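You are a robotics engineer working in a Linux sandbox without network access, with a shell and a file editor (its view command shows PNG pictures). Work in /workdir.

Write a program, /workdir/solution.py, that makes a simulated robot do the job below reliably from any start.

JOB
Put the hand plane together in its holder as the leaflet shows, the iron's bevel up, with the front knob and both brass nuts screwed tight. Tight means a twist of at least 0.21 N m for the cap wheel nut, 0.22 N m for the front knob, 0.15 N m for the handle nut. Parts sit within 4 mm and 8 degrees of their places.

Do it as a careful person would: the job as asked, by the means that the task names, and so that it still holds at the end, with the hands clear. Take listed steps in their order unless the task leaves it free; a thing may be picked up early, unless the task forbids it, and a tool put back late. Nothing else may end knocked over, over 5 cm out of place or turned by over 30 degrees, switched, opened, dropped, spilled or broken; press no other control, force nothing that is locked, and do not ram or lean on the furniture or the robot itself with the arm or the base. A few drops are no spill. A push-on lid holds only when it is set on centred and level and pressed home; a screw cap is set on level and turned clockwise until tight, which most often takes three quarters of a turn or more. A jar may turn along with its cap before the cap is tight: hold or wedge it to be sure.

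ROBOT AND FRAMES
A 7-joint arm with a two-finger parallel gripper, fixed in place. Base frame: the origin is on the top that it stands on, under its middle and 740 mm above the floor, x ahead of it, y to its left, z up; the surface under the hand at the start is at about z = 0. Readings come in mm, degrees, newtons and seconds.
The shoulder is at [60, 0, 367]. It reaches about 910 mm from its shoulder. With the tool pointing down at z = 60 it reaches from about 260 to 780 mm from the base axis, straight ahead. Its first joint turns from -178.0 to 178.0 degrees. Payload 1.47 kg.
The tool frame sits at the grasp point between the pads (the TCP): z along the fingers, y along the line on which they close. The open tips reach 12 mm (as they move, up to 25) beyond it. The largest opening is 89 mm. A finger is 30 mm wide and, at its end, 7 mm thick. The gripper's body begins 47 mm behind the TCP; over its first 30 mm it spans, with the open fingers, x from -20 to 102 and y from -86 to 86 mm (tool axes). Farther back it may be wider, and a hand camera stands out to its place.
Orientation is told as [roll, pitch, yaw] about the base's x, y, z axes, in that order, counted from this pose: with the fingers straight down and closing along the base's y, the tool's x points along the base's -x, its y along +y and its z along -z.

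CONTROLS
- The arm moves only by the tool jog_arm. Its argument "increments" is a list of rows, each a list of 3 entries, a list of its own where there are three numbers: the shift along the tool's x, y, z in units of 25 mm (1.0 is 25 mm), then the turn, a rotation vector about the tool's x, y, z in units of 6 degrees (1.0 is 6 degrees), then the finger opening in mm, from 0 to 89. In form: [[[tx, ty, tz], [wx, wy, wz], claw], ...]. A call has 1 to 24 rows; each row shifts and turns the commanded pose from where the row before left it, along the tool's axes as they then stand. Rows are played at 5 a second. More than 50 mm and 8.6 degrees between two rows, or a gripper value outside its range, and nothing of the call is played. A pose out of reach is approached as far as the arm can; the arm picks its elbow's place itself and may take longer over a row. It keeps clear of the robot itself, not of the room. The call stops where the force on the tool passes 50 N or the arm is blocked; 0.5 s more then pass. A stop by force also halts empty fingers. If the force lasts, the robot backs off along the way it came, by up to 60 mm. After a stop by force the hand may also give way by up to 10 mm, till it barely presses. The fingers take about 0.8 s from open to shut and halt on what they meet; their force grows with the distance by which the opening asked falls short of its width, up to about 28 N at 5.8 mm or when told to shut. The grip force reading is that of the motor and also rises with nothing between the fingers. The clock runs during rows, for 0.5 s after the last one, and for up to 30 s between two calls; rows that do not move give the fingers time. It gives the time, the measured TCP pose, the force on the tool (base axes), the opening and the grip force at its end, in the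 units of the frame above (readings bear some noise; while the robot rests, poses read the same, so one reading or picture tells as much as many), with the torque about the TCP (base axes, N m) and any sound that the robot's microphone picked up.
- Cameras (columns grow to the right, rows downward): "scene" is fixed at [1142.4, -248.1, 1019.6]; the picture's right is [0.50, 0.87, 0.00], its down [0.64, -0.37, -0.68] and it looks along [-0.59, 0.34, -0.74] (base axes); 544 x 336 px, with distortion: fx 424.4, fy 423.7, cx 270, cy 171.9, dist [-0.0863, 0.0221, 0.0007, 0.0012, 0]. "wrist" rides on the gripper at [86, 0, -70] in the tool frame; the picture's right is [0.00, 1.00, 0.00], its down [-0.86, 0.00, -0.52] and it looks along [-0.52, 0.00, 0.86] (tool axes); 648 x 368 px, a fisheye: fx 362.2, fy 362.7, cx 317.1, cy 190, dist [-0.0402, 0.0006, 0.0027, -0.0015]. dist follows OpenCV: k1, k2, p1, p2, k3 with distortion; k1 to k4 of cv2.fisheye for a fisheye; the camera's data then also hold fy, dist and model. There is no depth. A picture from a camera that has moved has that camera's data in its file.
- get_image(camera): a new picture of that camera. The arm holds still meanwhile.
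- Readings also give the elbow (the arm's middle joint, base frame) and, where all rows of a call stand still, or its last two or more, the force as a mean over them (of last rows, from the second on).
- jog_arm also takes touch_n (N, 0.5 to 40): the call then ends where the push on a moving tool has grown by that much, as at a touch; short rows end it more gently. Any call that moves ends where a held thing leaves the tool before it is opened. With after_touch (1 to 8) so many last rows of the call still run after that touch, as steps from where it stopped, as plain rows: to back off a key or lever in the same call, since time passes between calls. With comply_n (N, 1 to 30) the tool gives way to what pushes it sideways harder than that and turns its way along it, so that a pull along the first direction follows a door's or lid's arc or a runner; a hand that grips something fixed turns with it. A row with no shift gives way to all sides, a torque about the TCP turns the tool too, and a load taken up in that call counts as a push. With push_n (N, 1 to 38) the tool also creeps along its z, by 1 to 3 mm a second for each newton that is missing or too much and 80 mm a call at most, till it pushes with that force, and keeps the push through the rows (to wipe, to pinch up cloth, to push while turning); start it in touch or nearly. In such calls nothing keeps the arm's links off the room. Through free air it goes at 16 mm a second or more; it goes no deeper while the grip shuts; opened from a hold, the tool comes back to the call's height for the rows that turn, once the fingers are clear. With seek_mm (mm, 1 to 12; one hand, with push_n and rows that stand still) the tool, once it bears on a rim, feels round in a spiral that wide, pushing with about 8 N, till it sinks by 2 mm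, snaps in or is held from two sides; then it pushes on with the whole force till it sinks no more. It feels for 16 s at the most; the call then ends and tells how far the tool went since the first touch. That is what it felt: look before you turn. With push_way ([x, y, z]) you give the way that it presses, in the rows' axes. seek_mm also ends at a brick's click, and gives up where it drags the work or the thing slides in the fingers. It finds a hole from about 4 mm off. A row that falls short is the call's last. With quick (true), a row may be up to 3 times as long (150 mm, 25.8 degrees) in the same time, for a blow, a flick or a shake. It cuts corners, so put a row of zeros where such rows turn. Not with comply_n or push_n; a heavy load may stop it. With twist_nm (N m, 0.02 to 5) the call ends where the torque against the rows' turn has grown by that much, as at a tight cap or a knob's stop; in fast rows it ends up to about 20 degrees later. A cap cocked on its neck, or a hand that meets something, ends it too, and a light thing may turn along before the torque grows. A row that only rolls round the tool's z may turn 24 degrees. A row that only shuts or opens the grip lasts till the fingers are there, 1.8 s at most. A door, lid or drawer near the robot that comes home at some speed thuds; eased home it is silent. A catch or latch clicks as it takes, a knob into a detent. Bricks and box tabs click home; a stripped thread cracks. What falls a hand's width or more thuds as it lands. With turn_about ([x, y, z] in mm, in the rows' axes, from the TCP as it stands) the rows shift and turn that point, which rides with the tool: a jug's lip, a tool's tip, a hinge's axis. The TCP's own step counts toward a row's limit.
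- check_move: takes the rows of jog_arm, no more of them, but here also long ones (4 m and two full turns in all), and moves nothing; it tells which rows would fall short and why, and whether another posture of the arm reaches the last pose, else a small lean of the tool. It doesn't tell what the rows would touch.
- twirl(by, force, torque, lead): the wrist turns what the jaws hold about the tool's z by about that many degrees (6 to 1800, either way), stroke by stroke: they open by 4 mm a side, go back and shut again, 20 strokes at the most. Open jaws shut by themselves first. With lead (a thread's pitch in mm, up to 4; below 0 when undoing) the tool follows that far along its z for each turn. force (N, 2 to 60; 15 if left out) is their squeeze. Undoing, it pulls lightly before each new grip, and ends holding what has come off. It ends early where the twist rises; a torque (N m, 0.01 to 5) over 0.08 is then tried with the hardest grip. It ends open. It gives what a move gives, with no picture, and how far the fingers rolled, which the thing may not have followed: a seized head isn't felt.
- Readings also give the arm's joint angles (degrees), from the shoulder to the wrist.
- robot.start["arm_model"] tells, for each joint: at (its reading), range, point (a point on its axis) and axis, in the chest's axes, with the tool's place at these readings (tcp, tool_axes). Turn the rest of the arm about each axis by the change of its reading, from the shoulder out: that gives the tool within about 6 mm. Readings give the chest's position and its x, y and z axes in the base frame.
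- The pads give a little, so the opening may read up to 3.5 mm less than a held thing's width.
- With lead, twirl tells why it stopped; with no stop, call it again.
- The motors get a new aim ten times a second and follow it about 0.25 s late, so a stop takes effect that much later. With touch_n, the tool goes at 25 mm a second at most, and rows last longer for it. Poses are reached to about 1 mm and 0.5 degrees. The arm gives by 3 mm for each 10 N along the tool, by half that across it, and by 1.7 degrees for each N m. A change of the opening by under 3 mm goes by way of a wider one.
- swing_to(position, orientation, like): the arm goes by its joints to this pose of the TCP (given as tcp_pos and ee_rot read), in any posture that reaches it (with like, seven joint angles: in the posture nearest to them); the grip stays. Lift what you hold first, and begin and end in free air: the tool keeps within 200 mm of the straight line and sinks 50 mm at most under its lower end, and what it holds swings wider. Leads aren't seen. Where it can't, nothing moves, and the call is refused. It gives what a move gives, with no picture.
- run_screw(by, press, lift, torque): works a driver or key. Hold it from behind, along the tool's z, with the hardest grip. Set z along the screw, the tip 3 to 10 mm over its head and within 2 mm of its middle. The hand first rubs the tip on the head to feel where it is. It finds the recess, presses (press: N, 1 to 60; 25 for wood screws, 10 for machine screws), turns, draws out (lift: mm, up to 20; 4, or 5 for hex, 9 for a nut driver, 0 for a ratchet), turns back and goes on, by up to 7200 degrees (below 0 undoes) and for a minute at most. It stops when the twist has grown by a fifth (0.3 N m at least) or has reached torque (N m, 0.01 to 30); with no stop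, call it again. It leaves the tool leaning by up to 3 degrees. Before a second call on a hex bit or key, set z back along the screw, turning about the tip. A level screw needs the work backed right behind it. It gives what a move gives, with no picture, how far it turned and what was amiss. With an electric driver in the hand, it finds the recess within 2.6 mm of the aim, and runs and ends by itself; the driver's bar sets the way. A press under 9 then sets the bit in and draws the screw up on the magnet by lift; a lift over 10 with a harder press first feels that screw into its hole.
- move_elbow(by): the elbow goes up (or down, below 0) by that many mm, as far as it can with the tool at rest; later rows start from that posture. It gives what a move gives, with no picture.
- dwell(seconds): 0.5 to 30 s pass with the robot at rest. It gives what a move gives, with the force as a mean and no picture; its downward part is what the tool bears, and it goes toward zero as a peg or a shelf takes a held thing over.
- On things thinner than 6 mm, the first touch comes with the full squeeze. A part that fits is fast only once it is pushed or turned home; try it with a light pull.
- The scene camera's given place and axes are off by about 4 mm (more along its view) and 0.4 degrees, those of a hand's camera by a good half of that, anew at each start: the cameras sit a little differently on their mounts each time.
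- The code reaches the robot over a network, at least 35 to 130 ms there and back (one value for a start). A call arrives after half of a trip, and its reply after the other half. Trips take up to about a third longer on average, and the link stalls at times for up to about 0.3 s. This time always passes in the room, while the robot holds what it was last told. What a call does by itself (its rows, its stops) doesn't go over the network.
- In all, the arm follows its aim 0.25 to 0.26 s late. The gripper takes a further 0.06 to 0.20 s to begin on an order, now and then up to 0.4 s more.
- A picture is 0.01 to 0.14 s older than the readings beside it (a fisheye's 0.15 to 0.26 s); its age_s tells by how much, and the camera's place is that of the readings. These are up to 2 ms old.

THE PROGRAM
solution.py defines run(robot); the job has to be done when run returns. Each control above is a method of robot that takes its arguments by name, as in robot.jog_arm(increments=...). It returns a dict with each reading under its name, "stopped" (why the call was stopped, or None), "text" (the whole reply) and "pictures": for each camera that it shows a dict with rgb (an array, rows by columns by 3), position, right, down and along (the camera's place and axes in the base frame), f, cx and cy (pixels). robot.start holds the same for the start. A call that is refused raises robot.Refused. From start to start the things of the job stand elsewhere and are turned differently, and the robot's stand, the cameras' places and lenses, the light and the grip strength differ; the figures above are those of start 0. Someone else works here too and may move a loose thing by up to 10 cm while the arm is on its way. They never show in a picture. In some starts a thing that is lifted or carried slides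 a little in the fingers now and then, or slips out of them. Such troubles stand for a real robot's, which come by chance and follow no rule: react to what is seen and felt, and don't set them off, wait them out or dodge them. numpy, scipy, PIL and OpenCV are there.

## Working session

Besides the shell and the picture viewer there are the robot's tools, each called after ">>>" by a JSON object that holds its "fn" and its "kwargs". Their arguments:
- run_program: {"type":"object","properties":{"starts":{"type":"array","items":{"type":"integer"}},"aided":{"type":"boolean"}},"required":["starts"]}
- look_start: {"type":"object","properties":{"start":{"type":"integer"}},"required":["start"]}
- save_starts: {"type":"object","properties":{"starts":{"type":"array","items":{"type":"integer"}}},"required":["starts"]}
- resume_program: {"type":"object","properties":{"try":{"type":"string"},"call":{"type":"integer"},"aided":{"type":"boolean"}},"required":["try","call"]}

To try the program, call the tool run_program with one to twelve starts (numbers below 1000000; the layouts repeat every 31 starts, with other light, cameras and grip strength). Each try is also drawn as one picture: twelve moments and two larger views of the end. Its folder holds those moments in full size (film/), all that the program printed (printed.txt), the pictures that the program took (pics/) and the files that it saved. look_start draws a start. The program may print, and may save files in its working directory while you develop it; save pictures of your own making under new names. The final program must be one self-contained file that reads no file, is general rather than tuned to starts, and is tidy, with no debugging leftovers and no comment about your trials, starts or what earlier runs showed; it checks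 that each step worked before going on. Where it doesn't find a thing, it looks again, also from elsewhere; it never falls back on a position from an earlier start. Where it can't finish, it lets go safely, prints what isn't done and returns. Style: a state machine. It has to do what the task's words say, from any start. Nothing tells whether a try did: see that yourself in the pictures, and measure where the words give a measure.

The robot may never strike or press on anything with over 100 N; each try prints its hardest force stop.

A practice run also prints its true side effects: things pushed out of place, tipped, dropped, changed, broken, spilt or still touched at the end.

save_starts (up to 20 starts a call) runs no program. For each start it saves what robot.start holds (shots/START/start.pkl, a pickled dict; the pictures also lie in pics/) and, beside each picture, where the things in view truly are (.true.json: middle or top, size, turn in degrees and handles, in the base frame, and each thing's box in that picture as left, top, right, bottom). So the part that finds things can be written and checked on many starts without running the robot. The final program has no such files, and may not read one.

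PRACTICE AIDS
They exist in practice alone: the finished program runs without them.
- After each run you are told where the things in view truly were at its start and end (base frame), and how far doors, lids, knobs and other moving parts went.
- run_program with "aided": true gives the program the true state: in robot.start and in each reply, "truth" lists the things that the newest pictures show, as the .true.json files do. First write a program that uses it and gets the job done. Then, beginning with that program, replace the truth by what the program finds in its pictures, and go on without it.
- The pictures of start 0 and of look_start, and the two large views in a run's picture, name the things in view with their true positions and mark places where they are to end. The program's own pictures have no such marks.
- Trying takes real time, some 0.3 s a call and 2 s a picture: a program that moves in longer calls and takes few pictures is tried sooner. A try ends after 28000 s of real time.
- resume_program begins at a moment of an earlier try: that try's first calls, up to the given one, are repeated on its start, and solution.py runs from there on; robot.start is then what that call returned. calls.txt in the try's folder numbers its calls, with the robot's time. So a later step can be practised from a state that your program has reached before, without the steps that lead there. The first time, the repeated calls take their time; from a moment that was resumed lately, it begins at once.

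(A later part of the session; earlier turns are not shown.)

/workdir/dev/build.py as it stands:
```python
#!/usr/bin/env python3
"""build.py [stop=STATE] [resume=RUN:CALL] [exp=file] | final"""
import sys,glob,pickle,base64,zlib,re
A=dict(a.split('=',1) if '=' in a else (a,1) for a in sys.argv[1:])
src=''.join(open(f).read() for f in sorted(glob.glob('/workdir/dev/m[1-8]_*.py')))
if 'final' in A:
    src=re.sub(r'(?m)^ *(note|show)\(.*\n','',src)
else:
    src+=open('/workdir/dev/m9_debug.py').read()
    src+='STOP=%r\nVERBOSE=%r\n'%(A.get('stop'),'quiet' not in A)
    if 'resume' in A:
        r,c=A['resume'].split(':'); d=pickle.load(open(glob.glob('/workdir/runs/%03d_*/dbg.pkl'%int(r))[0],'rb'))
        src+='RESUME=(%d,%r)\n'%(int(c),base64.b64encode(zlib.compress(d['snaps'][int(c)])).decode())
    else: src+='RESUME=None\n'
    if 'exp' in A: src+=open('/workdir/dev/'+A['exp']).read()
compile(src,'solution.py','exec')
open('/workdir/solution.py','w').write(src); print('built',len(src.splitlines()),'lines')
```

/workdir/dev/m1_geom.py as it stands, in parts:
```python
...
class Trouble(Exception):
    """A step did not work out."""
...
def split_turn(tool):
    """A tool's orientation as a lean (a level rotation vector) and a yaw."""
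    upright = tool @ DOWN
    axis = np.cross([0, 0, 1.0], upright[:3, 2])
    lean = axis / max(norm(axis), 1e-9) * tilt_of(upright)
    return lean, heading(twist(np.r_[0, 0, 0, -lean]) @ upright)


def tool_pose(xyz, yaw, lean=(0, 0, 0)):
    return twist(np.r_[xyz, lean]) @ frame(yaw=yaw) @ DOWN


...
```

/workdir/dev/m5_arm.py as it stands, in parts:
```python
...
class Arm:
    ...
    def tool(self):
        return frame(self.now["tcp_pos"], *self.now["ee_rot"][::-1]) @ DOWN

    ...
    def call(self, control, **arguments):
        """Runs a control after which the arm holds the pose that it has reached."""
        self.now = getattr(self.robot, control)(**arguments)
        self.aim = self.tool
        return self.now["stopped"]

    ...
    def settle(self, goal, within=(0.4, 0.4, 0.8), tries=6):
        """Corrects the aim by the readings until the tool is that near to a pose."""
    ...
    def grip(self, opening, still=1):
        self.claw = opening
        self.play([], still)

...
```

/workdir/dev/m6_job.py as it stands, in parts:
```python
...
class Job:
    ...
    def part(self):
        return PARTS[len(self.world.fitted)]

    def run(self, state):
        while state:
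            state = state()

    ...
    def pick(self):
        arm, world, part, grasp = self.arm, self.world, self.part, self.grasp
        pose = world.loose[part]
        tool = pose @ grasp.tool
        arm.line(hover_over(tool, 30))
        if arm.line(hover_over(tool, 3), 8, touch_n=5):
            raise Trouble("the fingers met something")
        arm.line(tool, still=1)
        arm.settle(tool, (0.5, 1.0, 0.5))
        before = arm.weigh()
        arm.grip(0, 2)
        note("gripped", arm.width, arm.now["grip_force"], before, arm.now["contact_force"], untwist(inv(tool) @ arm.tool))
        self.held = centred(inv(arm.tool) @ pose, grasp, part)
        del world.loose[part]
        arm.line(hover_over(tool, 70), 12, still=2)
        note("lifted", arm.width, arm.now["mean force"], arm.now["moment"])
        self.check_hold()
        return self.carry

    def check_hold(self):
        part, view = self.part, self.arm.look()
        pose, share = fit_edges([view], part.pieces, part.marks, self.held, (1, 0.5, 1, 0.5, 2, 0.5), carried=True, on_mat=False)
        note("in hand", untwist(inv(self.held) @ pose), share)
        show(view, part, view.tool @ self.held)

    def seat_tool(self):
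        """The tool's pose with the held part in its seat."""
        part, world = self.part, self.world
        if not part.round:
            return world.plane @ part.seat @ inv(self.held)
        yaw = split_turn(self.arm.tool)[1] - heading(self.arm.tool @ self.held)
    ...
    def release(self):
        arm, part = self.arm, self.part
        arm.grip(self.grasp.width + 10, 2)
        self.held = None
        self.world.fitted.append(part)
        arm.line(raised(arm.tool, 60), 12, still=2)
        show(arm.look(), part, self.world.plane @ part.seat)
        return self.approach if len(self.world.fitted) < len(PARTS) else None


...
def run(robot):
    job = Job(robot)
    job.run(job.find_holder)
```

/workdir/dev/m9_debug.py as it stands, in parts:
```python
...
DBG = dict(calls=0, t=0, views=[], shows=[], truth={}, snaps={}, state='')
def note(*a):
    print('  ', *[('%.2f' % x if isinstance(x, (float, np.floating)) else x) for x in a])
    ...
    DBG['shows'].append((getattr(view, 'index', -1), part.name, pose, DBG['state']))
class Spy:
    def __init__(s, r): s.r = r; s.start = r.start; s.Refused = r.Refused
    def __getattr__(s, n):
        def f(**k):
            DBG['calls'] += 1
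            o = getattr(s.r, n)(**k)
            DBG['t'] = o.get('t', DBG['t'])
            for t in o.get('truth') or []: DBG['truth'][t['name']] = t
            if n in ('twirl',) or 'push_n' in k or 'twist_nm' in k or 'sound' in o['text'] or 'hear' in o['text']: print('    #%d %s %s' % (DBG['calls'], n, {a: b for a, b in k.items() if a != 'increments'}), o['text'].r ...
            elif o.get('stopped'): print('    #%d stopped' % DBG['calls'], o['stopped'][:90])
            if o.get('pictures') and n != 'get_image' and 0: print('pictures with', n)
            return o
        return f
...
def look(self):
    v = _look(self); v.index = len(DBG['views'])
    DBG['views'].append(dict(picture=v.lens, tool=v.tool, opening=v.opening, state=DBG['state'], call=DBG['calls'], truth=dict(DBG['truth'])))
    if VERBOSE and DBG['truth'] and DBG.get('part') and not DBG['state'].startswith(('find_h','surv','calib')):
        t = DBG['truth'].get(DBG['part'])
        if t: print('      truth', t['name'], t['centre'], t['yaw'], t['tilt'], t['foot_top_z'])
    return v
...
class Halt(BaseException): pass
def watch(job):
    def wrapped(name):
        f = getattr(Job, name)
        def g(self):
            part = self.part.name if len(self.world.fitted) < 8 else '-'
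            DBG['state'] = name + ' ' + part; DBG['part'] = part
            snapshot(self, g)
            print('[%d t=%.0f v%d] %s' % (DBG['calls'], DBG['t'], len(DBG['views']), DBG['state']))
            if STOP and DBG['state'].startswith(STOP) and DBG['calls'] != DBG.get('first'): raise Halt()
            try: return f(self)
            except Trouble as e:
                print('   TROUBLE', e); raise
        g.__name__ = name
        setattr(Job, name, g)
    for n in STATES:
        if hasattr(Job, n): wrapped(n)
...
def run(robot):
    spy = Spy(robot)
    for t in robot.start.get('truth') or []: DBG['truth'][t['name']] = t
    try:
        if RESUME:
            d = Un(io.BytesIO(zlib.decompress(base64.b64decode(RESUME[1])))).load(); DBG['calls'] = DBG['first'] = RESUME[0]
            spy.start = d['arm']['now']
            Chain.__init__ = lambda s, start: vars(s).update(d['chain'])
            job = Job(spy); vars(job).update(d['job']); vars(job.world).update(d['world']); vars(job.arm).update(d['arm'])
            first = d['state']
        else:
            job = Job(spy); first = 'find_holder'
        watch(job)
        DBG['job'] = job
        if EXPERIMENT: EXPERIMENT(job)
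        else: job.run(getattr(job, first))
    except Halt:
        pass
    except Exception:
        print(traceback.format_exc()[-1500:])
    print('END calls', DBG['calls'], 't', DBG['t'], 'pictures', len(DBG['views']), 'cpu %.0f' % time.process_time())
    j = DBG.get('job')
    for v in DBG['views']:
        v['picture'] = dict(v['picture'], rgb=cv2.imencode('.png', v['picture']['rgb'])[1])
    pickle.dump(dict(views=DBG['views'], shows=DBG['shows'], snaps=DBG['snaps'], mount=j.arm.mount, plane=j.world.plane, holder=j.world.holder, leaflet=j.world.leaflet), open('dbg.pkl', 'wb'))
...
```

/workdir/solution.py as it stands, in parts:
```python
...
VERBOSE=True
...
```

View /workdir/pics/o.png

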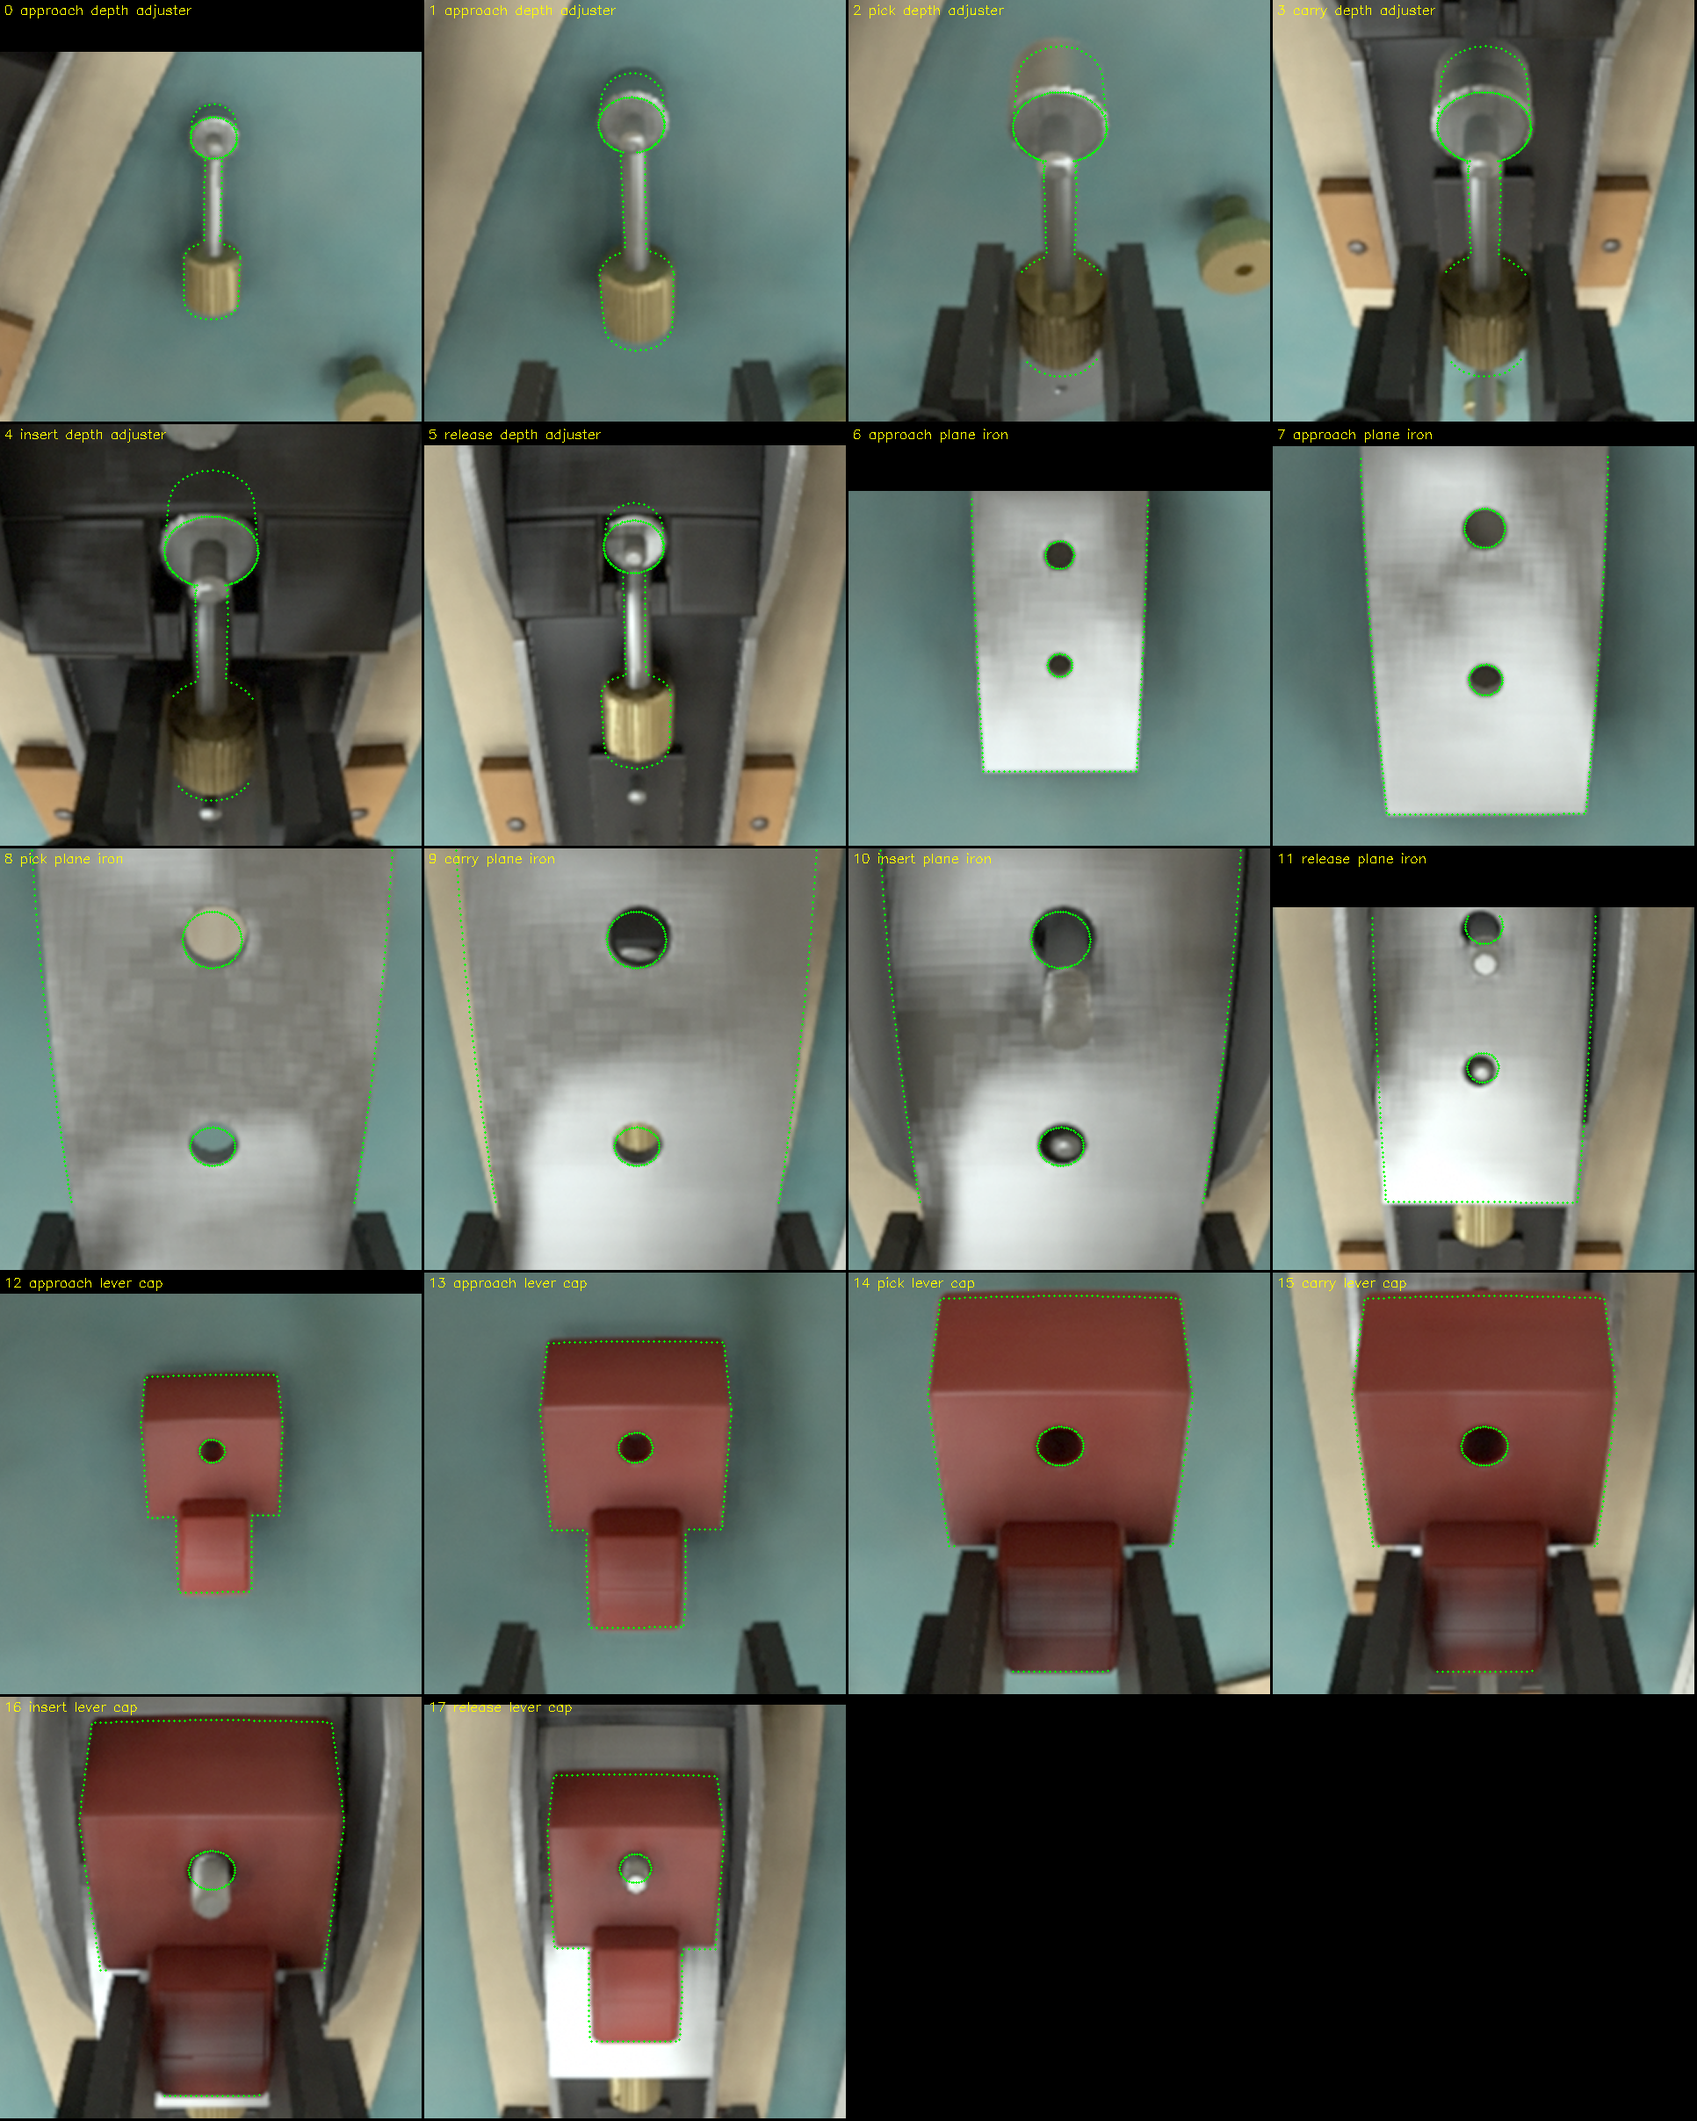

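```bash
cd /workdir/dev; ./build.py stop='release cap wheel' resume=11:114
```

```text
built 1256 lines
```

>>> {"fn": "resume_program", "kwargs": {"try": "011_start2", "call": 114, "aided": true}}

```text
start 2: the program ran to its end; ended at 198 s after 29 calls; force stops 0; side effects: lp wheel is still touched; picture: runs/012_start2/film.png
truly, at the start (base frame, mm): depth adjuster middle [387.0, 263.0, 10.0], turned -154.0 degrees; plane iron middle [214.0, 189.0, 16.0], turned -19.0 degrees; lever cap middle [94.0, 346.0, 10.0], turned -14.0 degrees; mouth lever middle [446.0, 69.0, 10.0], turned -120.0 degrees; plane handle middle [644.0, 134.0, 50.0], turned -71.0 degrees; cap wheel nut middle [349.0, 176.0, 14.0], turned 85.0 degrees; front knob middle [462.0, 136.0, 27.0], turned -85.0 degrees; handle nut middle [634.0, 349.0, 8.0], turned 156.0 degrees; iron rest middle [215.0, 189.0, 7.0], turned -19.0 degrees; plane body middle [400.0, 350.0, 67.0], turned 0.0 degrees; leaflet middle [350.0, 524.0, 133.0], turned 3.0 degrees
truly, at the end (base frame, mm): depth adjuster middle [428.0, 350.0, 22.0], turned 1.0 degrees; plane iron middle [386.0, 349.0, 26.0], turned 0.0 degrees; lever cap middle [379.0, 350.0, 37.0], turned 0.0 degrees; mouth lever middle [446.0, 69.0, 10.0], turned -120.0 degrees; plane handle middle [644.0, 134.0, 50.0], turned -71.0 degrees; cap wheel nut middle [368.0, 350.0, 59.0], turned 175.0 degrees; front knob middle [462.0, 136.0, 27.0], turned -85.0 degrees; handle nut middle [634.0, 349.0, 8.0], turned 156.0 degrees; plane body middle [400.0, 350.0, 67.0], turned 0.0 degrees; leaflet middle [350.0, 524.0, 133.0], turned 3.0 degrees; iron rest middle [215.0, 189.0, 7.0], turned -19.0 degrees
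[114 t=0 v0] approach cap wheel nut
      truth cap wheel nut [349.0, 176.0, 14.0] 85.0 0 [0.0, 28.0]
   sightings 0.83 [349.18 176.3 ] 0 0.31 [429.58  76.47] 0
   relocated cap wheel nut [349.18 176.3 ] 0.00 0.94
      truth cap wheel nut [349.0, 176.0, 14.0] 85.0 0 [0.0, 28.0]
   sightings 0.88 [349.06 176.39] 0 0.31 [466.37 139.62] 0
   relocated cap wheel nut [349.05 176.38] 0.00 0.80
[120 t=168 v2] pick cap wheel nut
   gripped 29.60 27.80 [ 0.05  0.03 -0.05] [-0.5, -0.2, 0.1] [ 0.05  0.02  0.08  0.    0.   -0.2 ]
   lifted 29.60 [0.28, -0.2, -0.31] [0.01, 0.0, 0.01]
      truth cap wheel nut [350.0, 176.0, 85.0] 85.0 0 [71.0, 99.0]
   in hand [-0.13  0.01 -0.39 -0.    0.6  -0.  ] 0.68
[130 t=179 v3] carry cap wheel nut
      truth cap wheel nut [368.0, 350.0, 78.0] 174.0 0 [64.0, 92.0]
   in hand [ 0.2  -0.04  0.03 -0.02 -0.64 -0.  ] 0.68
[134 t=189 v4] insert cap wheel nut
   settled [-0.01  0.07 14.6 ] [-0.08  0.18 -0.94]
    #141 stopped stopped in row 6: the force on the tool changed by as much as was asked; the commanded pos
   down stopped in row 6: the force on the tool changed by as much as was asked; the commanded pose now lies on the row's line, as far along as the tool got [-0.29  0.37  7.1 ] [-0.88 -1.77  0.46]
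      truth cap wheel nut [368.0, 350.0, 59.0] 175.0 0 [45.0, 73.0]
   in hand [-0.21  0.03 -0.44 -0.01  0.52 -0.  ] 0.72
[143 t=198 v5] release cap wheel nut
END calls 143 t 197.6 pictures 5 cpu 2
```

```bash
cd /workdir/dev; cat > x1.py <<'EOF'
def EXPERIMENT(job):
    arm=job.arm
    print(arm.now['text'])
    for i in range(6):
        arm.call('twirl',by=360,force=15,torque=0.3,lead=1.0)
        print('z',arm.tool[2,3]-job.goal[2,3], arm.now.keys() if i==0 else '')
        arm.look()
EOF
./build.py exp=x1.py resume=12:143
```

```text
built 1263 lines
```

>>> {"fn": "resume_program", "kwargs": {"try": "012_start2", "call": 143, "aided": true}}

```text
start 2: the program ran to its end; ended at 364 s after 12 calls; force stops 0; side effects: none; picture: runs/013_start2/film.png
truly, at the start (base frame, mm): depth adjuster middle [387.0, 263.0, 10.0], turned -154.0 degrees; plane iron middle [214.0, 189.0, 16.0], turned -19.0 degrees; lever cap middle [94.0, 346.0, 10.0], turned -14.0 degrees; mouth lever middle [446.0, 69.0, 10.0], turned -120.0 degrees; plane handle middle [644.0, 134.0, 50.0], turned -71.0 degrees; cap wheel nut middle [349.0, 176.0, 14.0], turned 85.0 degrees; front knob middle [462.0, 136.0, 27.0], turned -85.0 degrees; handle nut middle [634.0, 349.0, 8.0], turned 156.0 degrees; iron rest middle [215.0, 189.0, 7.0], turned -19.0 degrees; plane body middle [400.0, 350.0, 67.0], turned 0.0 degrees; leaflet middle [350.0, 524.0, 133.0], turned 3.0 degrees
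truly, at the end (base frame, mm): depth adjuster middle [428.0, 350.0, 22.0], turned 1.0 degrees; plane iron middle [386.0, 349.0, 26.0], turned 0.0 degrees; lever cap middle [379.0, 350.0, 37.0], turned 0.0 degrees; mouth lever middle [446.0, 69.0, 10.0], turned -120.0 degrees; plane handle middle [644.0, 134.0, 50.0], turned -71.0 degrees; cap wheel nut middle [368.0, 350.0, 53.0], turned -179.0 degrees; front knob middle [462.0, 136.0, 27.0], turned -85.0 degrees; handle nut middle [634.0, 349.0, 8.0], turned 156.0 degrees; plane body middle [400.0, 350.0, 67.0], turned 0.0 degrees; leaflet middle [350.0, 524.0, 133.0], turned 3.0 degrees; iron rest middle [215.0, 189.0, 7.0], turned -19.0 degrees
an force: [0.18, 0.06, 0.12] | moment: [-0.01, -0.01, 0.0] | gripper_width: 44.6 | grip_force: 0.1 | joint angles: [68.7, 27.2, -18.8, 128.1, 19.3, 27.8, 125.2] | elbow: [141.5, 158.7, 604.5] | chest position: [0.1, 0.1, 367.0] | chest axes: [[1.0, 0.0, 0.0], [0.0, 1.0, 0.0], [0.0, 0.0, 1.0]] | fingers rolled: 360.0 | strokes: 3
z 5.300000000000011 
    #148 twirl {'by': 360, 'force': 15, 'torque': 0.3, 'lead': 1.0} t: 281.4 | tcp_pos: [368.6, 350.8, 85.6] | ee_rot: [1.0, 0.3, 89.8] | contact_force: [-0.6, -0.2, 0.1] | mean force: [-0.26, -0.05, 0.06] | moment: [-0.04, 0.01, -0.01] | gripper_width: 44.6 | grip_force: 0.2 | joint angles: [67.2, 27.3, -17.5, 127.6, 18.4, 28.3, 125.4] | elbow: [145.6, 160.1, 604.7] | chest position: [0.1, 0.1, 367.0] | chest axes: [[1.0, 0.0, 0.0], [0.0, 1.0, 0.0], [0.0, 0.0, 1.0]] | fingers rolled: 360.0 | strokes: 3
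z 4.5 
    #150 twirl {'by': 360, 'force': 15, 'torque': 0.3, 'lead': 1.0} t: 308.9 | tcp_pos: [368.8, 350.0, 84.7] | ee_rot: [1.4, 0.1, 89.3] | contact_force: [-0.4, 0.0, 0.6] | mean force: [-0.22, -0.06, 0.08] | moment: [-0.02, 0.03, -0.02] | gripper_width: 44.6 | grip_force: 0.0 | joint angles: [66.6, 27.4, -17.1, 127.5, 18.8, 28.4, 125.3] | elbow: [144.3, 160.0, 604.8] | chest position: [0.1, 0.1, 367.0] | chest axes: [[1.0, 0.0, 0.0], [0.0, 1.0, 0.0], [0.0, 0.0, 1.0]] | fingers rolled: 360.0 | strokes: 3
z 3.6000000000000085 
    #152 twirl {'by': 360, 'force': 15, 'torque': 0.3, 'lead': 1.0} t: 336.1 | tcp_pos: [368.8, 349.5, 83.8] | ee_rot: [2.2, -0.1, 89.7] | contact_force: [0.3, -0.3, -0.8] | mean force: [-0.12, -0.26, -0.19] | moment: [-0.05, -0.01, -0.03] | gripper_width: 44.6 | grip_force: 0.0 | joint angles: [64.5, 27.4, -15.5, 127.3, 18.6, 28.8, 124.4] | elbow: [148.9, 157.1, 601.9] | chest position: [0.1, 0.1, 367.0] | chest axes: [[1.0, 0.0, 0.0], [0.0, 1.0, 0.0], [0.0, 0.0, 1.0]] | fingers rolled: 360.0 | strokes: 3
z 2.700000000000003 
    #154 twirl {'by': 360, 'force': 15, 'torque': 0.3, 'lead': 1.0} t: 363.4 | tcp_pos: [368.3, 348.6, 83.7] | ee_rot: [2.5, 0.0, 89.7] | contact_force: [-1.0, -0.2, -1.1] | mean force: [-0.19, 0.11, -0.01] | moment: [0.05, 0.0, -0.04] | gripper_width: 44.6 | grip_force: 0.0 | joint angles: [63.9, 27.3, -14.9, 127.2, 18.2, 29.1, 124.6] | elbow: [151.6, 155.9, 604.1] | chest position: [0.1, 0.1, 367.0] | chest axes: [[1.0, 0.0, 0.0], [0.0, 1.0, 0.0], [0.0, 0.0, 1.0]] | fingers rolled: 360.0 | strokes: 3
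z 2.6000000000000085 
END calls 155 t 363.4 pictures 6 cpu 0
```

```bash
cd /workdir/dev; grep -v "^    #" ../runs/013_start2/printed.txt | cut -c1-250;  grep "^    #" ../runs/013_start2/printed.txt | sed 's/| joint angles.*1.0\]\]//' | cut -c1-600; python3 - <<'EOF'
s=open('m9_debug.py').read()
s=s.replace("o['text'].replace('\\n', ' | ')[:700])","brief(o))")
s=s.replace("class Spy:",'''def brief(o):
    skip = ('joint angles', 'elbow', 'chest', 'contact_force', 'grip_force', 'joints allow')
    return ' | '.join(l for l in o['text'].split('\\n') if not l.startswith(skip))[:600]
class Spy:''')
s=s.replace("if VERBOSE and DBG['truth']","if VERBOSE and DBG['truth']").replace("watch(job)\n        DBG","DBG['part'] = job.part.name if len(job.world.fitted) < 8 else None\n        watch(job)\n        DBG")
open('m9_debug.py','w').write(s)
EOF
python3 - <<'EOF'
import pickle
d=pickle.load(open('/workdir/runs/013_start2/dbg.pkl','rb'))
for v in d['views']: print(v['truth'].get('cap wheel nut'))
EOF
```

```text
t: 197.6
tcp_pos: [368.0, 350.5, 88.2]
ee_rot: [0.2, 0.3, 90.0]
contact_force: [-0.3, -4.0, 1.1]
mean force: [-0.88, -1.77, 0.46]
moment: [-0.03, 0.06, -0.01]
gripper_width: 29.6
grip_force: 28.3
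joint angles: [56.9, 25.5, -7.7, 128.7, 7.4, 26.5, 133.4]
elbow: [160.9, 140.8, 606.6]
joints allow a turn about the tool's z of: [80.0, -360.0]
chest position: [0.1, 0.1, 367.0]
chest axes: [[1.0, 0.0, 0.0], [0.0, 1.0, 0.0], [0.0, 0.0, 1.0]]
z 6.1000000000000085 dict_keys(['stopped', 'text', 't', 'tcp_pos', 'ee_rot', 'contact_force', 'mean force', 'moment', 'gripper_width', 'grip_force', 'joint angles', 'elbow', 'chest position', 'chest axes', 'fingers rolled', 'strokes', 'truth', 'pictu
z 5.300000000000011 
z 4.5 
z 3.6000000000000085 
z 2.700000000000003 
z 2.6000000000000085 
END calls 155 t 363.4 pictures 6 cpu 0
    #144 twirl {'by': 360, 'force': 15, 'torque': 0.3, 'lead': 1.0} t: 225.1 | tcp_pos: [368.1, 350.7, 87.2] | ee_rot: [0.4, 0.4, 89.6] | contact_force: [-0.3, -0.4, -0.4] | mean force: [-0.06, 0.22, -0.15] | moment: [-0.01, 0.01, 0.01] | gripper_width: 44.6 | grip_force: 0.0  | fingers rolled: 360.0 | strokes: 3
    #146 twirl {'by': 360, 'force': 15, 'torque': 0.3, 'lead': 1.0} t: 253.6 | tcp_pos: [368.3, 349.9, 86.4] | ee_rot: [0.6, 0.1, 89.4] | contact_force: [0.3, 0.0, 0.2] | mean force: [0.18, 0.06, 0.12] | moment: [-0.01, -0.01, 0.0] | gripper_width: 44.6 | grip_force: 0.1  | fingers rolled: 360.0 | strokes: 3
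    #148 twirl {'by': 360, 'force': 15, 'torque': 0.3, 'lead': 1.0} t: 281.4 | tcp_pos: [368.6, 350.8, 85.6] | ee_rot: [1.0, 0.3, 89.8] | contact_force: [-0.6, -0.2, 0.1] | mean force: [-0.26, -0.05, 0.06] | moment: [-0.04, 0.01, -0.01] | gripper_width: 44.6 | grip_force: 0.2  | fingers rolled: 360.0 | strokes: 3
    #150 twirl {'by': 360, 'force': 15, 'torque': 0.3, 'lead': 1.0} t: 308.9 | tcp_pos: [368.8, 350.0, 84.7] | ee_rot: [1.4, 0.1, 89.3] | contact_force: [-0.4, 0.0, 0.6] | mean force: [-0.22, -0.06, 0.08] | moment: [-0.02, 0.03, -0.02] | gripper_width: 44.6 | grip_force: 0.0  | fingers rolled: 360.0 | strokes: 3
    #152 twirl {'by': 360, 'force': 15, 'torque': 0.3, 'lead': 1.0} t: 336.1 | tcp_pos: [368.8, 349.5, 83.8] | ee_rot: [2.2, -0.1, 89.7] | contact_force: [0.3, -0.3, -0.8] | mean force: [-0.12, -0.26, -0.19] | moment: [-0.05, -0.01, -0.03] | gripper_width: 44.6 | grip_force: 0.0  | fingers rolled: 360.0 | strokes: 3
    #154 twirl {'by': 360, 'force': 15, 'torque': 0.3, 'lead': 1.0} t: 363.4 | tcp_pos: [368.3, 348.6, 83.7] | ee_rot: [2.5, 0.0, 89.7] | contact_force: [-1.0, -0.2, -1.1] | mean force: [-0.19, 0.11, -0.01] | moment: [0.05, 0.0, -0.04] | gripper_width: 44.6 | grip_force: 0.0  | fingers rolled: 360.0 | strokes: 3
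{'name': 'cap wheel nut', 'centre': [368.0, 350.0, 58.0], 'size': [29.0, 29.0, 28.0], 'yaw': 176.0, 'tilt': 0, 'foot_top_z': [44.0, 72.0]}
{'name': 'cap wheel nut', 'centre': [368.0, 350.0, 57.0], 'size': [29.0, 29.0, 28.0], 'yaw': 177.0, 'tilt': 0, 'foot_top_z': [43.0, 71.0]}
{'name': 'cap wheel nut', 'centre': [368.0, 350.0, 56.0], 'size': [29.0, 29.0, 28.0], 'yaw': 179.0, 'tilt': 0, 'foot_top_z': [42.0, 70.0]}
{'name': 'cap wheel nut', 'centre': [368.0, 350.0, 55.0], 'size': [29.0, 29.0, 28.0], 'yaw': 180.0, 'tilt': 0, 'foot_top_z': [41.0, 69.0]}
{'name': 'cap wheel nut', 'centre': [368.0, 350.0, 54.0], 'size': [29.0, 29.0, 28.0], 'yaw': -179.0, 'tilt': 0, 'foot_top_z': [40.0, 68.0]}
{'name': 'cap wheel nut', 'centre': [368.0, 350.0, 53.0], 'size': [29.0, 29.0, 28.0], 'yaw': -179.0, 'tilt': 0, 'foot_top_z': [39.0, 67.0]}
```

```bash
cd /workdir/dev; cat > x1.py <<'EOF'
def EXPERIMENT(job):
    arm=job.arm
    for i in range(2):
        t=time.time()
        arm.call('twirl',by=1800,force=15,torque=0.3,lead=1.0)
        print('z',arm.tool[2,3]-job.goal[2,3], time.time()-t,{k:v for k,v in arm.now.items() if k not in ('pictures','truth','text')} if i else '')
        arm.look()
EOF
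./build.py exp=x1.py resume=12:143
```

```text
built 1267 lines
```

>>> {"fn": "resume_program", "kwargs": {"try": "012_start2", "call": 143, "aided": true}}

```text
start 2: the program ran to its end; ended at 319 s after 4 calls; force stops 0; side effects: none; picture: runs/014_start2/film.png
truly, at the start (base frame, mm): depth adjuster middle [387.0, 263.0, 10.0], turned -154.0 degrees; plane iron middle [214.0, 189.0, 16.0], turned -19.0 degrees; lever cap middle [94.0, 346.0, 10.0], turned -14.0 degrees; mouth lever middle [446.0, 69.0, 10.0], turned -120.0 degrees; plane handle middle [644.0, 134.0, 50.0], turned -71.0 degrees; cap wheel nut middle [349.0, 176.0, 14.0], turned 85.0 degrees; front knob middle [462.0, 136.0, 27.0], turned -85.0 degrees; handle nut middle [634.0, 349.0, 8.0], turned 156.0 degrees; iron rest middle [215.0, 189.0, 7.0], turned -19.0 degrees; plane body middle [400.0, 350.0, 67.0], turned 0.0 degrees; leaflet middle [350.0, 524.0, 133.0], turned 3.0 degrees
truly, at the end (base frame, mm): depth adjuster middle [428.0, 350.0, 22.0], turned 1.0 degrees; plane iron middle [386.0, 349.0, 26.0], turned 0.0 degrees; lever cap middle [379.0, 350.0, 37.0], turned 0.0 degrees; mouth lever middle [446.0, 69.0, 10.0], turned -120.0 degrees; plane handle middle [644.0, 134.0, 50.0], turned -71.0 degrees; cap wheel nut middle [368.0, 350.0, 54.0], turned 119.0 degrees; front knob middle [462.0, 136.0, 27.0], turned -85.0 degrees; handle nut middle [634.0, 349.0, 8.0], turned 156.0 degrees; plane body middle [400.0, 350.0, 67.0], turned 0.0 degrees; leaflet middle [350.0, 524.0, 133.0], turned 3.0 degrees; iron rest middle [215.0, 189.0, 7.0], turned -19.0 degrees
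    #144 twirl {'by': 1800, 'force': 15, 'torque': 0.3, 'lead': 1.0} t: 259.3 | tcp_pos: [367.9, 350.2, 85.0] | ee_rot: [0.6, 0.7, 29.9] | mean force: [-0.14, 0.04, 0.1] | moment: [-0.01, -0.02, -0.02] | gripper_width: 44.8 | fingers rolled: 960.0 | strokes: 6
z 3.9000000000000057 34.216370582580566 
      truth cap wheel nut [368.0, 350.0, 56.0] -62.0 0 [42.0, 70.0]
    #146 twirl {'by': 1800, 'force': 15, 'torque': 0.3, 'lead': 1.0} t: 319.0 | tcp_pos: [367.9, 349.7, 83.2] | ee_rot: [0.6, 0.2, 28.8] | mean force: [-0.06, 0.0, 0.16] | moment: [0.01, 0.0, 0.01] | gripper_width: 44.8 | fingers rolled: 900.0 | strokes: 6
z 2.1000000000000085 35.02609872817993 {'stopped': None, 't': 319.0, 'tcp_pos': [367.9, 349.7, 83.2], 'ee_rot': [0.6, 0.2, 28.8], 'contact_force': [0.1, -0.3, 0.6], 'mean force': [-0.06, 0.0, 0.16], 'moment': [0.01, 0.0, 0.01], 'gripper_width': 44.8, 'grip_force': 0.2, 'joint angles': [82.2, 30.8, -31.6, 127.4, 34.0, 29.9, 175.3], 'elbow': [114.0, 184.1, 595.0], 'chest position': [0.1, 0.1, 367.0], 'chest axes': [[1.0, 0.0, 0.0], [0.0, 1.0, 0.0], [0.0, 0.0, 1.0]], 'fingers rolled': 900.0, 'strokes': 6}
      truth cap wheel nut [368.0, 350.0, 54.0] 119.0 0 [40.0, 68.0]
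END calls 147 t 319.0 pictures 2 cpu 0
```

```bash
cd /workdir/dev; python3 - <<'EOF'
s=open('m9_debug.py').read()
s=s.replace("            first = d['state']\n","            first = d['state']\n            if AT: DBG['calls'] = DBG['first'] = AT; job.arm.now = robot.start if 'tcp_pos' in robot.start else robot.dwell(seconds=0.5); job.arm.aim = job.arm.tool\n")
open('m9_debug.py','w').write(s)
s=open('build.py').read()
s=s.replace("    if 'resume' in A:","    src+='AT=%d\\n'%int(A.get('at',0))\n    if 'resume' in A:")
open('build.py','w').write(s)
EOF
cat > x1.py <<'EOF'
def EXPERIMENT(job):
    arm=job.arm
    for i in range(2):
        t=time.time()
        arm.call('twirl',by=1800,force=15,torque=0.3,lead=1.0)
        print('z',arm.tool[2,3]-job.goal[2,3], time.time()-t,{k:v for k,v in arm.now.items() if k not in ('pictures','truth','text')} if i else '')
        arm.look()
EOF
./build.py exp=x1.py resume=12:143 at=146
```

```text
built 1269 lines
```

>>> {"fn": "resume_program", "kwargs": {"try": "014_start2", "call": 146, "aided": true}}

```text
start 2: the program ran to its end; ended at 375 s after 4 calls; force stops 0; side effects: none; picture: runs/015_start2/film.png
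truly, at the start (base frame, mm): depth adjuster middle [387.0, 263.0, 10.0], turned -154.0 degrees; plane iron middle [214.0, 189.0, 16.0], turned -19.0 degrees; lever cap middle [94.0, 346.0, 10.0], turned -14.0 degrees; mouth lever middle [446.0, 69.0, 10.0], turned -120.0 degrees; plane handle middle [644.0, 134.0, 50.0], turned -71.0 degrees; cap wheel nut middle [349.0, 176.0, 14.0], turned 85.0 degrees; front knob middle [462.0, 136.0, 27.0], turned -85.0 degrees; handle nut middle [634.0, 349.0, 8.0], turned 156.0 degrees; iron rest middle [215.0, 189.0, 7.0], turned -19.0 degrees; plane body middle [400.0, 350.0, 67.0], turned 0.0 degrees; leaflet middle [350.0, 524.0, 133.0], turned 3.0 degrees
truly, at the end (base frame, mm): depth adjuster middle [428.0, 350.0, 22.0], turned 1.0 degrees; plane iron middle [385.0, 349.0, 25.0], turned 0.0 degrees; lever cap middle [379.0, 350.0, 37.0], turned 0.0 degrees; mouth lever middle [446.0, 69.0, 10.0], turned -120.0 degrees; plane handle middle [644.0, 134.0, 50.0], turned -71.0 degrees; cap wheel nut middle [368.0, 350.0, 53.0], turned 83.0 degrees; front knob middle [462.0, 136.0, 27.0], turned -85.0 degrees; handle nut middle [634.0, 349.0, 8.0], turned 156.0 degrees; plane body middle [400.0, 350.0, 67.0], turned 0.0 degrees; leaflet middle [350.0, 524.0, 133.0], turned 3.0 degrees; iron rest middle [215.0, 189.0, 7.0], turned -19.0 degrees
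    #147 twirl {'by': 1800, 'force': 15, 'torque': 0.3, 'lead': 1.0} t: 363.9 | tcp_pos: [368.5, 350.1, 82.7] | ee_rot: [-0.5, -0.5, -143.9] | mean force: [-0.15, -0.01, -0.08] | moment: [0.0, 0.04, -0.03] | gripper_width: 44.6 | fingers rolled: 402.0 | strokes: 5 | stopped: the twist at the wrist rose to the torque asked for
z 1.6000000000000085 26.278825998306274 
      truth cap wheel nut [368.0, 350.0, 53.0] 84.0 0 [39.0, 67.0]
    #149 twirl {'by': 1800, 'force': 15, 'torque': 0.3, 'lead': 1.0} t: 375.4 | tcp_pos: [368.5, 350.1, 82.6] | ee_rot: [-0.4, -0.5, -145.2] | mean force: [0.1, 0.02, 0.01] | moment: [0.02, 0.01, 0.0] | gripper_width: 44.6 | fingers rolled: 1.0 | strokes: 2 | stopped: the twist at the wrist rose to the torque asked for
z 1.5 6.349900484085083 {'stopped': 'the twist at the wrist rose to the torque asked for', 't': 375.4, 'tcp_pos': [368.5, 350.1, 82.6], 'ee_rot': [-0.4, -0.5, -145.2], 'contact_force': [-0.4, 0.1, -0.3], 'mean force': [0.1, 0.02, 0.01], 'moment': [0.02, 0.01, 0.0], 'gripper_width': 44.6, 'grip_force': 0.0, 'joint angles': [40.7, 26.4, 7.3, 128.6, -6.3, 25.8, 18.1], 'elbow': [190.7, 120.5, 604.3], 'chest position': [0.1, 0.1, 367.0], 'chest axes': [[1.0, 0.0, 0.0], [0.0, 1.0, 0.0], [0.0, 0.0, 1.0]], 'fingers rolled': 1.0, 'strokes': 2}
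      truth cap wheel nut [368.0, 350.0, 53.0] 83.0 0 [39.0, 67.0]
END calls 150 t 375.4 pictures 2 cpu 1
```

```bash
cd /workdir/dev
python3 - <<'EOF'
s=open('m6_job.py').read()
s=s.replace('''        self.check_hold()
        return self.release
''','''        self.check_hold()
        return self.tighten if part.round else self.release

    def tighten(self):
        arm, part = self.arm, self.part
        for _ in range(6):
            stopped = arm.call("twirl", by=1800, force=15, torque=1.4 * part.torque, lead=1.0)
            note("height", arm.tool[2, 3] - self.goal[2, 3])
            if stopped:
                return self.release
            arm.claw = arm.width
            arm.settle(tool_pose((*self.goal[:2, 3], arm.tool[2, 3]), split_turn(arm.tool)[1]))
        raise Trouble("it does not get tight")
''')
s=s.replace("arm.grip(self.grasp.width + 10, 2)","arm.grip(max(self.grasp.width + 10, arm.width), 2)")
open('m6_job.py','w').write(s)
EOF
cat > x1.py <<'EOF'
def EXPERIMENT(job):
    job.run(job.release)
EOF
./build.py exp=x1.py resume=12:143 at=149
```

```text
built 1275 lines
```

>>> {"fn": "resume_program", "kwargs": {"try": "015_start2", "call": 149, "aided": true}}

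```text
start 2: the program ran to its end; ended at 840 s after 135 calls; force stops 0; side effects: none; picture: runs/016_start2/film.png
truly, at the start (base frame, mm): depth adjuster middle [387.0, 263.0, 10.0], turned -154.0 degrees; plane iron middle [214.0, 189.0, 16.0], turned -19.0 degrees; lever cap middle [94.0, 346.0, 10.0], turned -14.0 degrees; mouth lever middle [446.0, 69.0, 10.0], turned -120.0 degrees; plane handle middle [644.0, 134.0, 50.0], turned -71.0 degrees; cap wheel nut middle [349.0, 176.0, 14.0], turned 85.0 degrees; front knob middle [462.0, 136.0, 27.0], turned -85.0 degrees; handle nut middle [634.0, 349.0, 8.0], turned 156.0 degrees; iron rest middle [215.0, 189.0, 7.0], turned -19.0 degrees; plane body middle [400.0, 350.0, 67.0], turned 0.0 degrees; leaflet middle [350.0, 524.0, 133.0], turned 3.0 degrees
truly, at the end (base frame, mm): depth adjuster middle [428.0, 350.0, 22.0], turned 1.0 degrees; plane iron middle [385.0, 349.0, 25.0], turned 0.0 degrees; lever cap middle [379.0, 349.0, 37.0], turned 0.0 degrees; mouth lever middle [284.0, 349.0, 28.0], turned 0.0 degrees; plane handle middle [505.0, 350.0, 68.0], turned 2.0 degrees; cap wheel nut middle [368.0, 350.0, 53.0], turned 84.0 degrees; front knob middle [295.0, 349.0, 47.0], turned 165.0 degrees; handle nut middle [506.0, 350.0, 125.0], turned -95.0 degrees; plane body middle [400.0, 350.0, 67.0], turned 0.0 degrees; leaflet middle [350.0, 524.0, 133.0], turned 3.0 degrees; iron rest middle [215.0, 189.0, 7.0], turned -19.0 degrees
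hanged by as much as was asked; the commanded pose now lies on the row's line, as far along as the tool got [-0.45 -0.22 31.29] [-4.44 -0.56  0.02]
      truth plane handle [507.0, 350.0, 98.0] 0.0 0 [48.0, 148.0]
   in hand [-0.5   0.19  0.51  0.16  0.08 -0.02] 0.62
[246 t=653 v18] release plane handle
      truth plane handle [505.0, 350.0, 68.0] 2.0 0 [18.0, 118.0]
[249 t=657 v19] approach handle nut
      truth handle nut [634.0, 349.0, 8.0] 156.0 0 [0.0, 15.0]
   sightings 0.73 [635.46 348.93] 0 0.22 [958.34 364.45] 0
   relocated handle nut [635.45 348.93] 0.00 0.75
      truth handle nut [634.0, 349.0, 8.0] 156.0 0 [0.0, 15.0]
   sightings 0.74 [634.31 348.87] 0
   relocated handle nut [634.27 348.85] 0.00 0.49
[253 t=660 v21] pick handle nut
   gripped 20.60 28.10 [-0.2  -0.36 -0.23] [-0.4, -0.5, 0.6] [ 0.61 -0.29 -0.05  0.4  -0.2   0.  ]
   lifted 20.60 [-0.07, 0.06, -0.01] [0.02, 0.01, 0.0]
      truth handle nut [635.0, 350.0, 76.0] 156.0 0 [68.0, 83.0]
   in hand [-0.    0.04 -0.01 -0.02 -0.25  0.  ] 0.45
[266 t=674 v22] carry handle nut
      truth handle nut [507.0, 349.0, 153.0] -84.0 0 [145.0, 160.0]
   in hand [-0.28  0.01 -0.14  0.   -0.11 -0.  ] 0.37
[269 t=684 v23] insert handle nut
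   settled [-0.09 -0.3  12.7 ] [ 0.26  0.08 -0.21]
    #276 stopped stopped in row 5: the force on the tool changed by as much as was asked; the commanded pos
   down stopped in row 5: the force on the tool changed by as much as was asked; the commanded pose now lies on the row's line, as far along as the tool got [-0.14 -0.2   6.6 ] [ 0.99  1.15 -0.34]
      truth handle nut [506.0, 350.0, 131.0] -84.0 0 [124.0, 139.0]
   in hand [ 0.17 -0.02  0.07  0.   -0.1   0.  ] 0.44
[278 t=693 v24] tighten handle nut
    #279 twirl {'by': 1800, 'force': 15, 'torque': 0.21, 'lead': 1.0} t: 761.1 | tcp_pos: [505.8, 350.1, 149.9] | ee_rot: [0.0, -0.5, 29.0] | mean force: [-0.23, -0.03, 0.2] | moment: [0.02, -0.02, 0.0] | gripper_width: 31.6 | fingers rolled: 1140.0 | strokes: 7
   height 4.20
    #281 twirl {'by': 1800, 'force': 15, 'torque': 0.21, 'lead': 1.0} t: 837.1 | tcp_pos: [506.1, 350.1, 148.0] | ee_rot: [0.0, -0.7, 127.5] | mean force: [0.02, -0.28, -0.06] | moment: [0.01, 0.03, -0.02] | gripper_width: 31.6 | fingers rolled: 1038.0 | strokes: 8 | stopped: the twist at the wrist rose to the torque asked for
   height 2.30
[281 t=837 v24] release handle nut
      truth handle nut [506.0, 350.0, 125.0] -95.0 0 [118.0, 133.0]
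END calls 284 t 840.2 pictures 25 cpu 6
```

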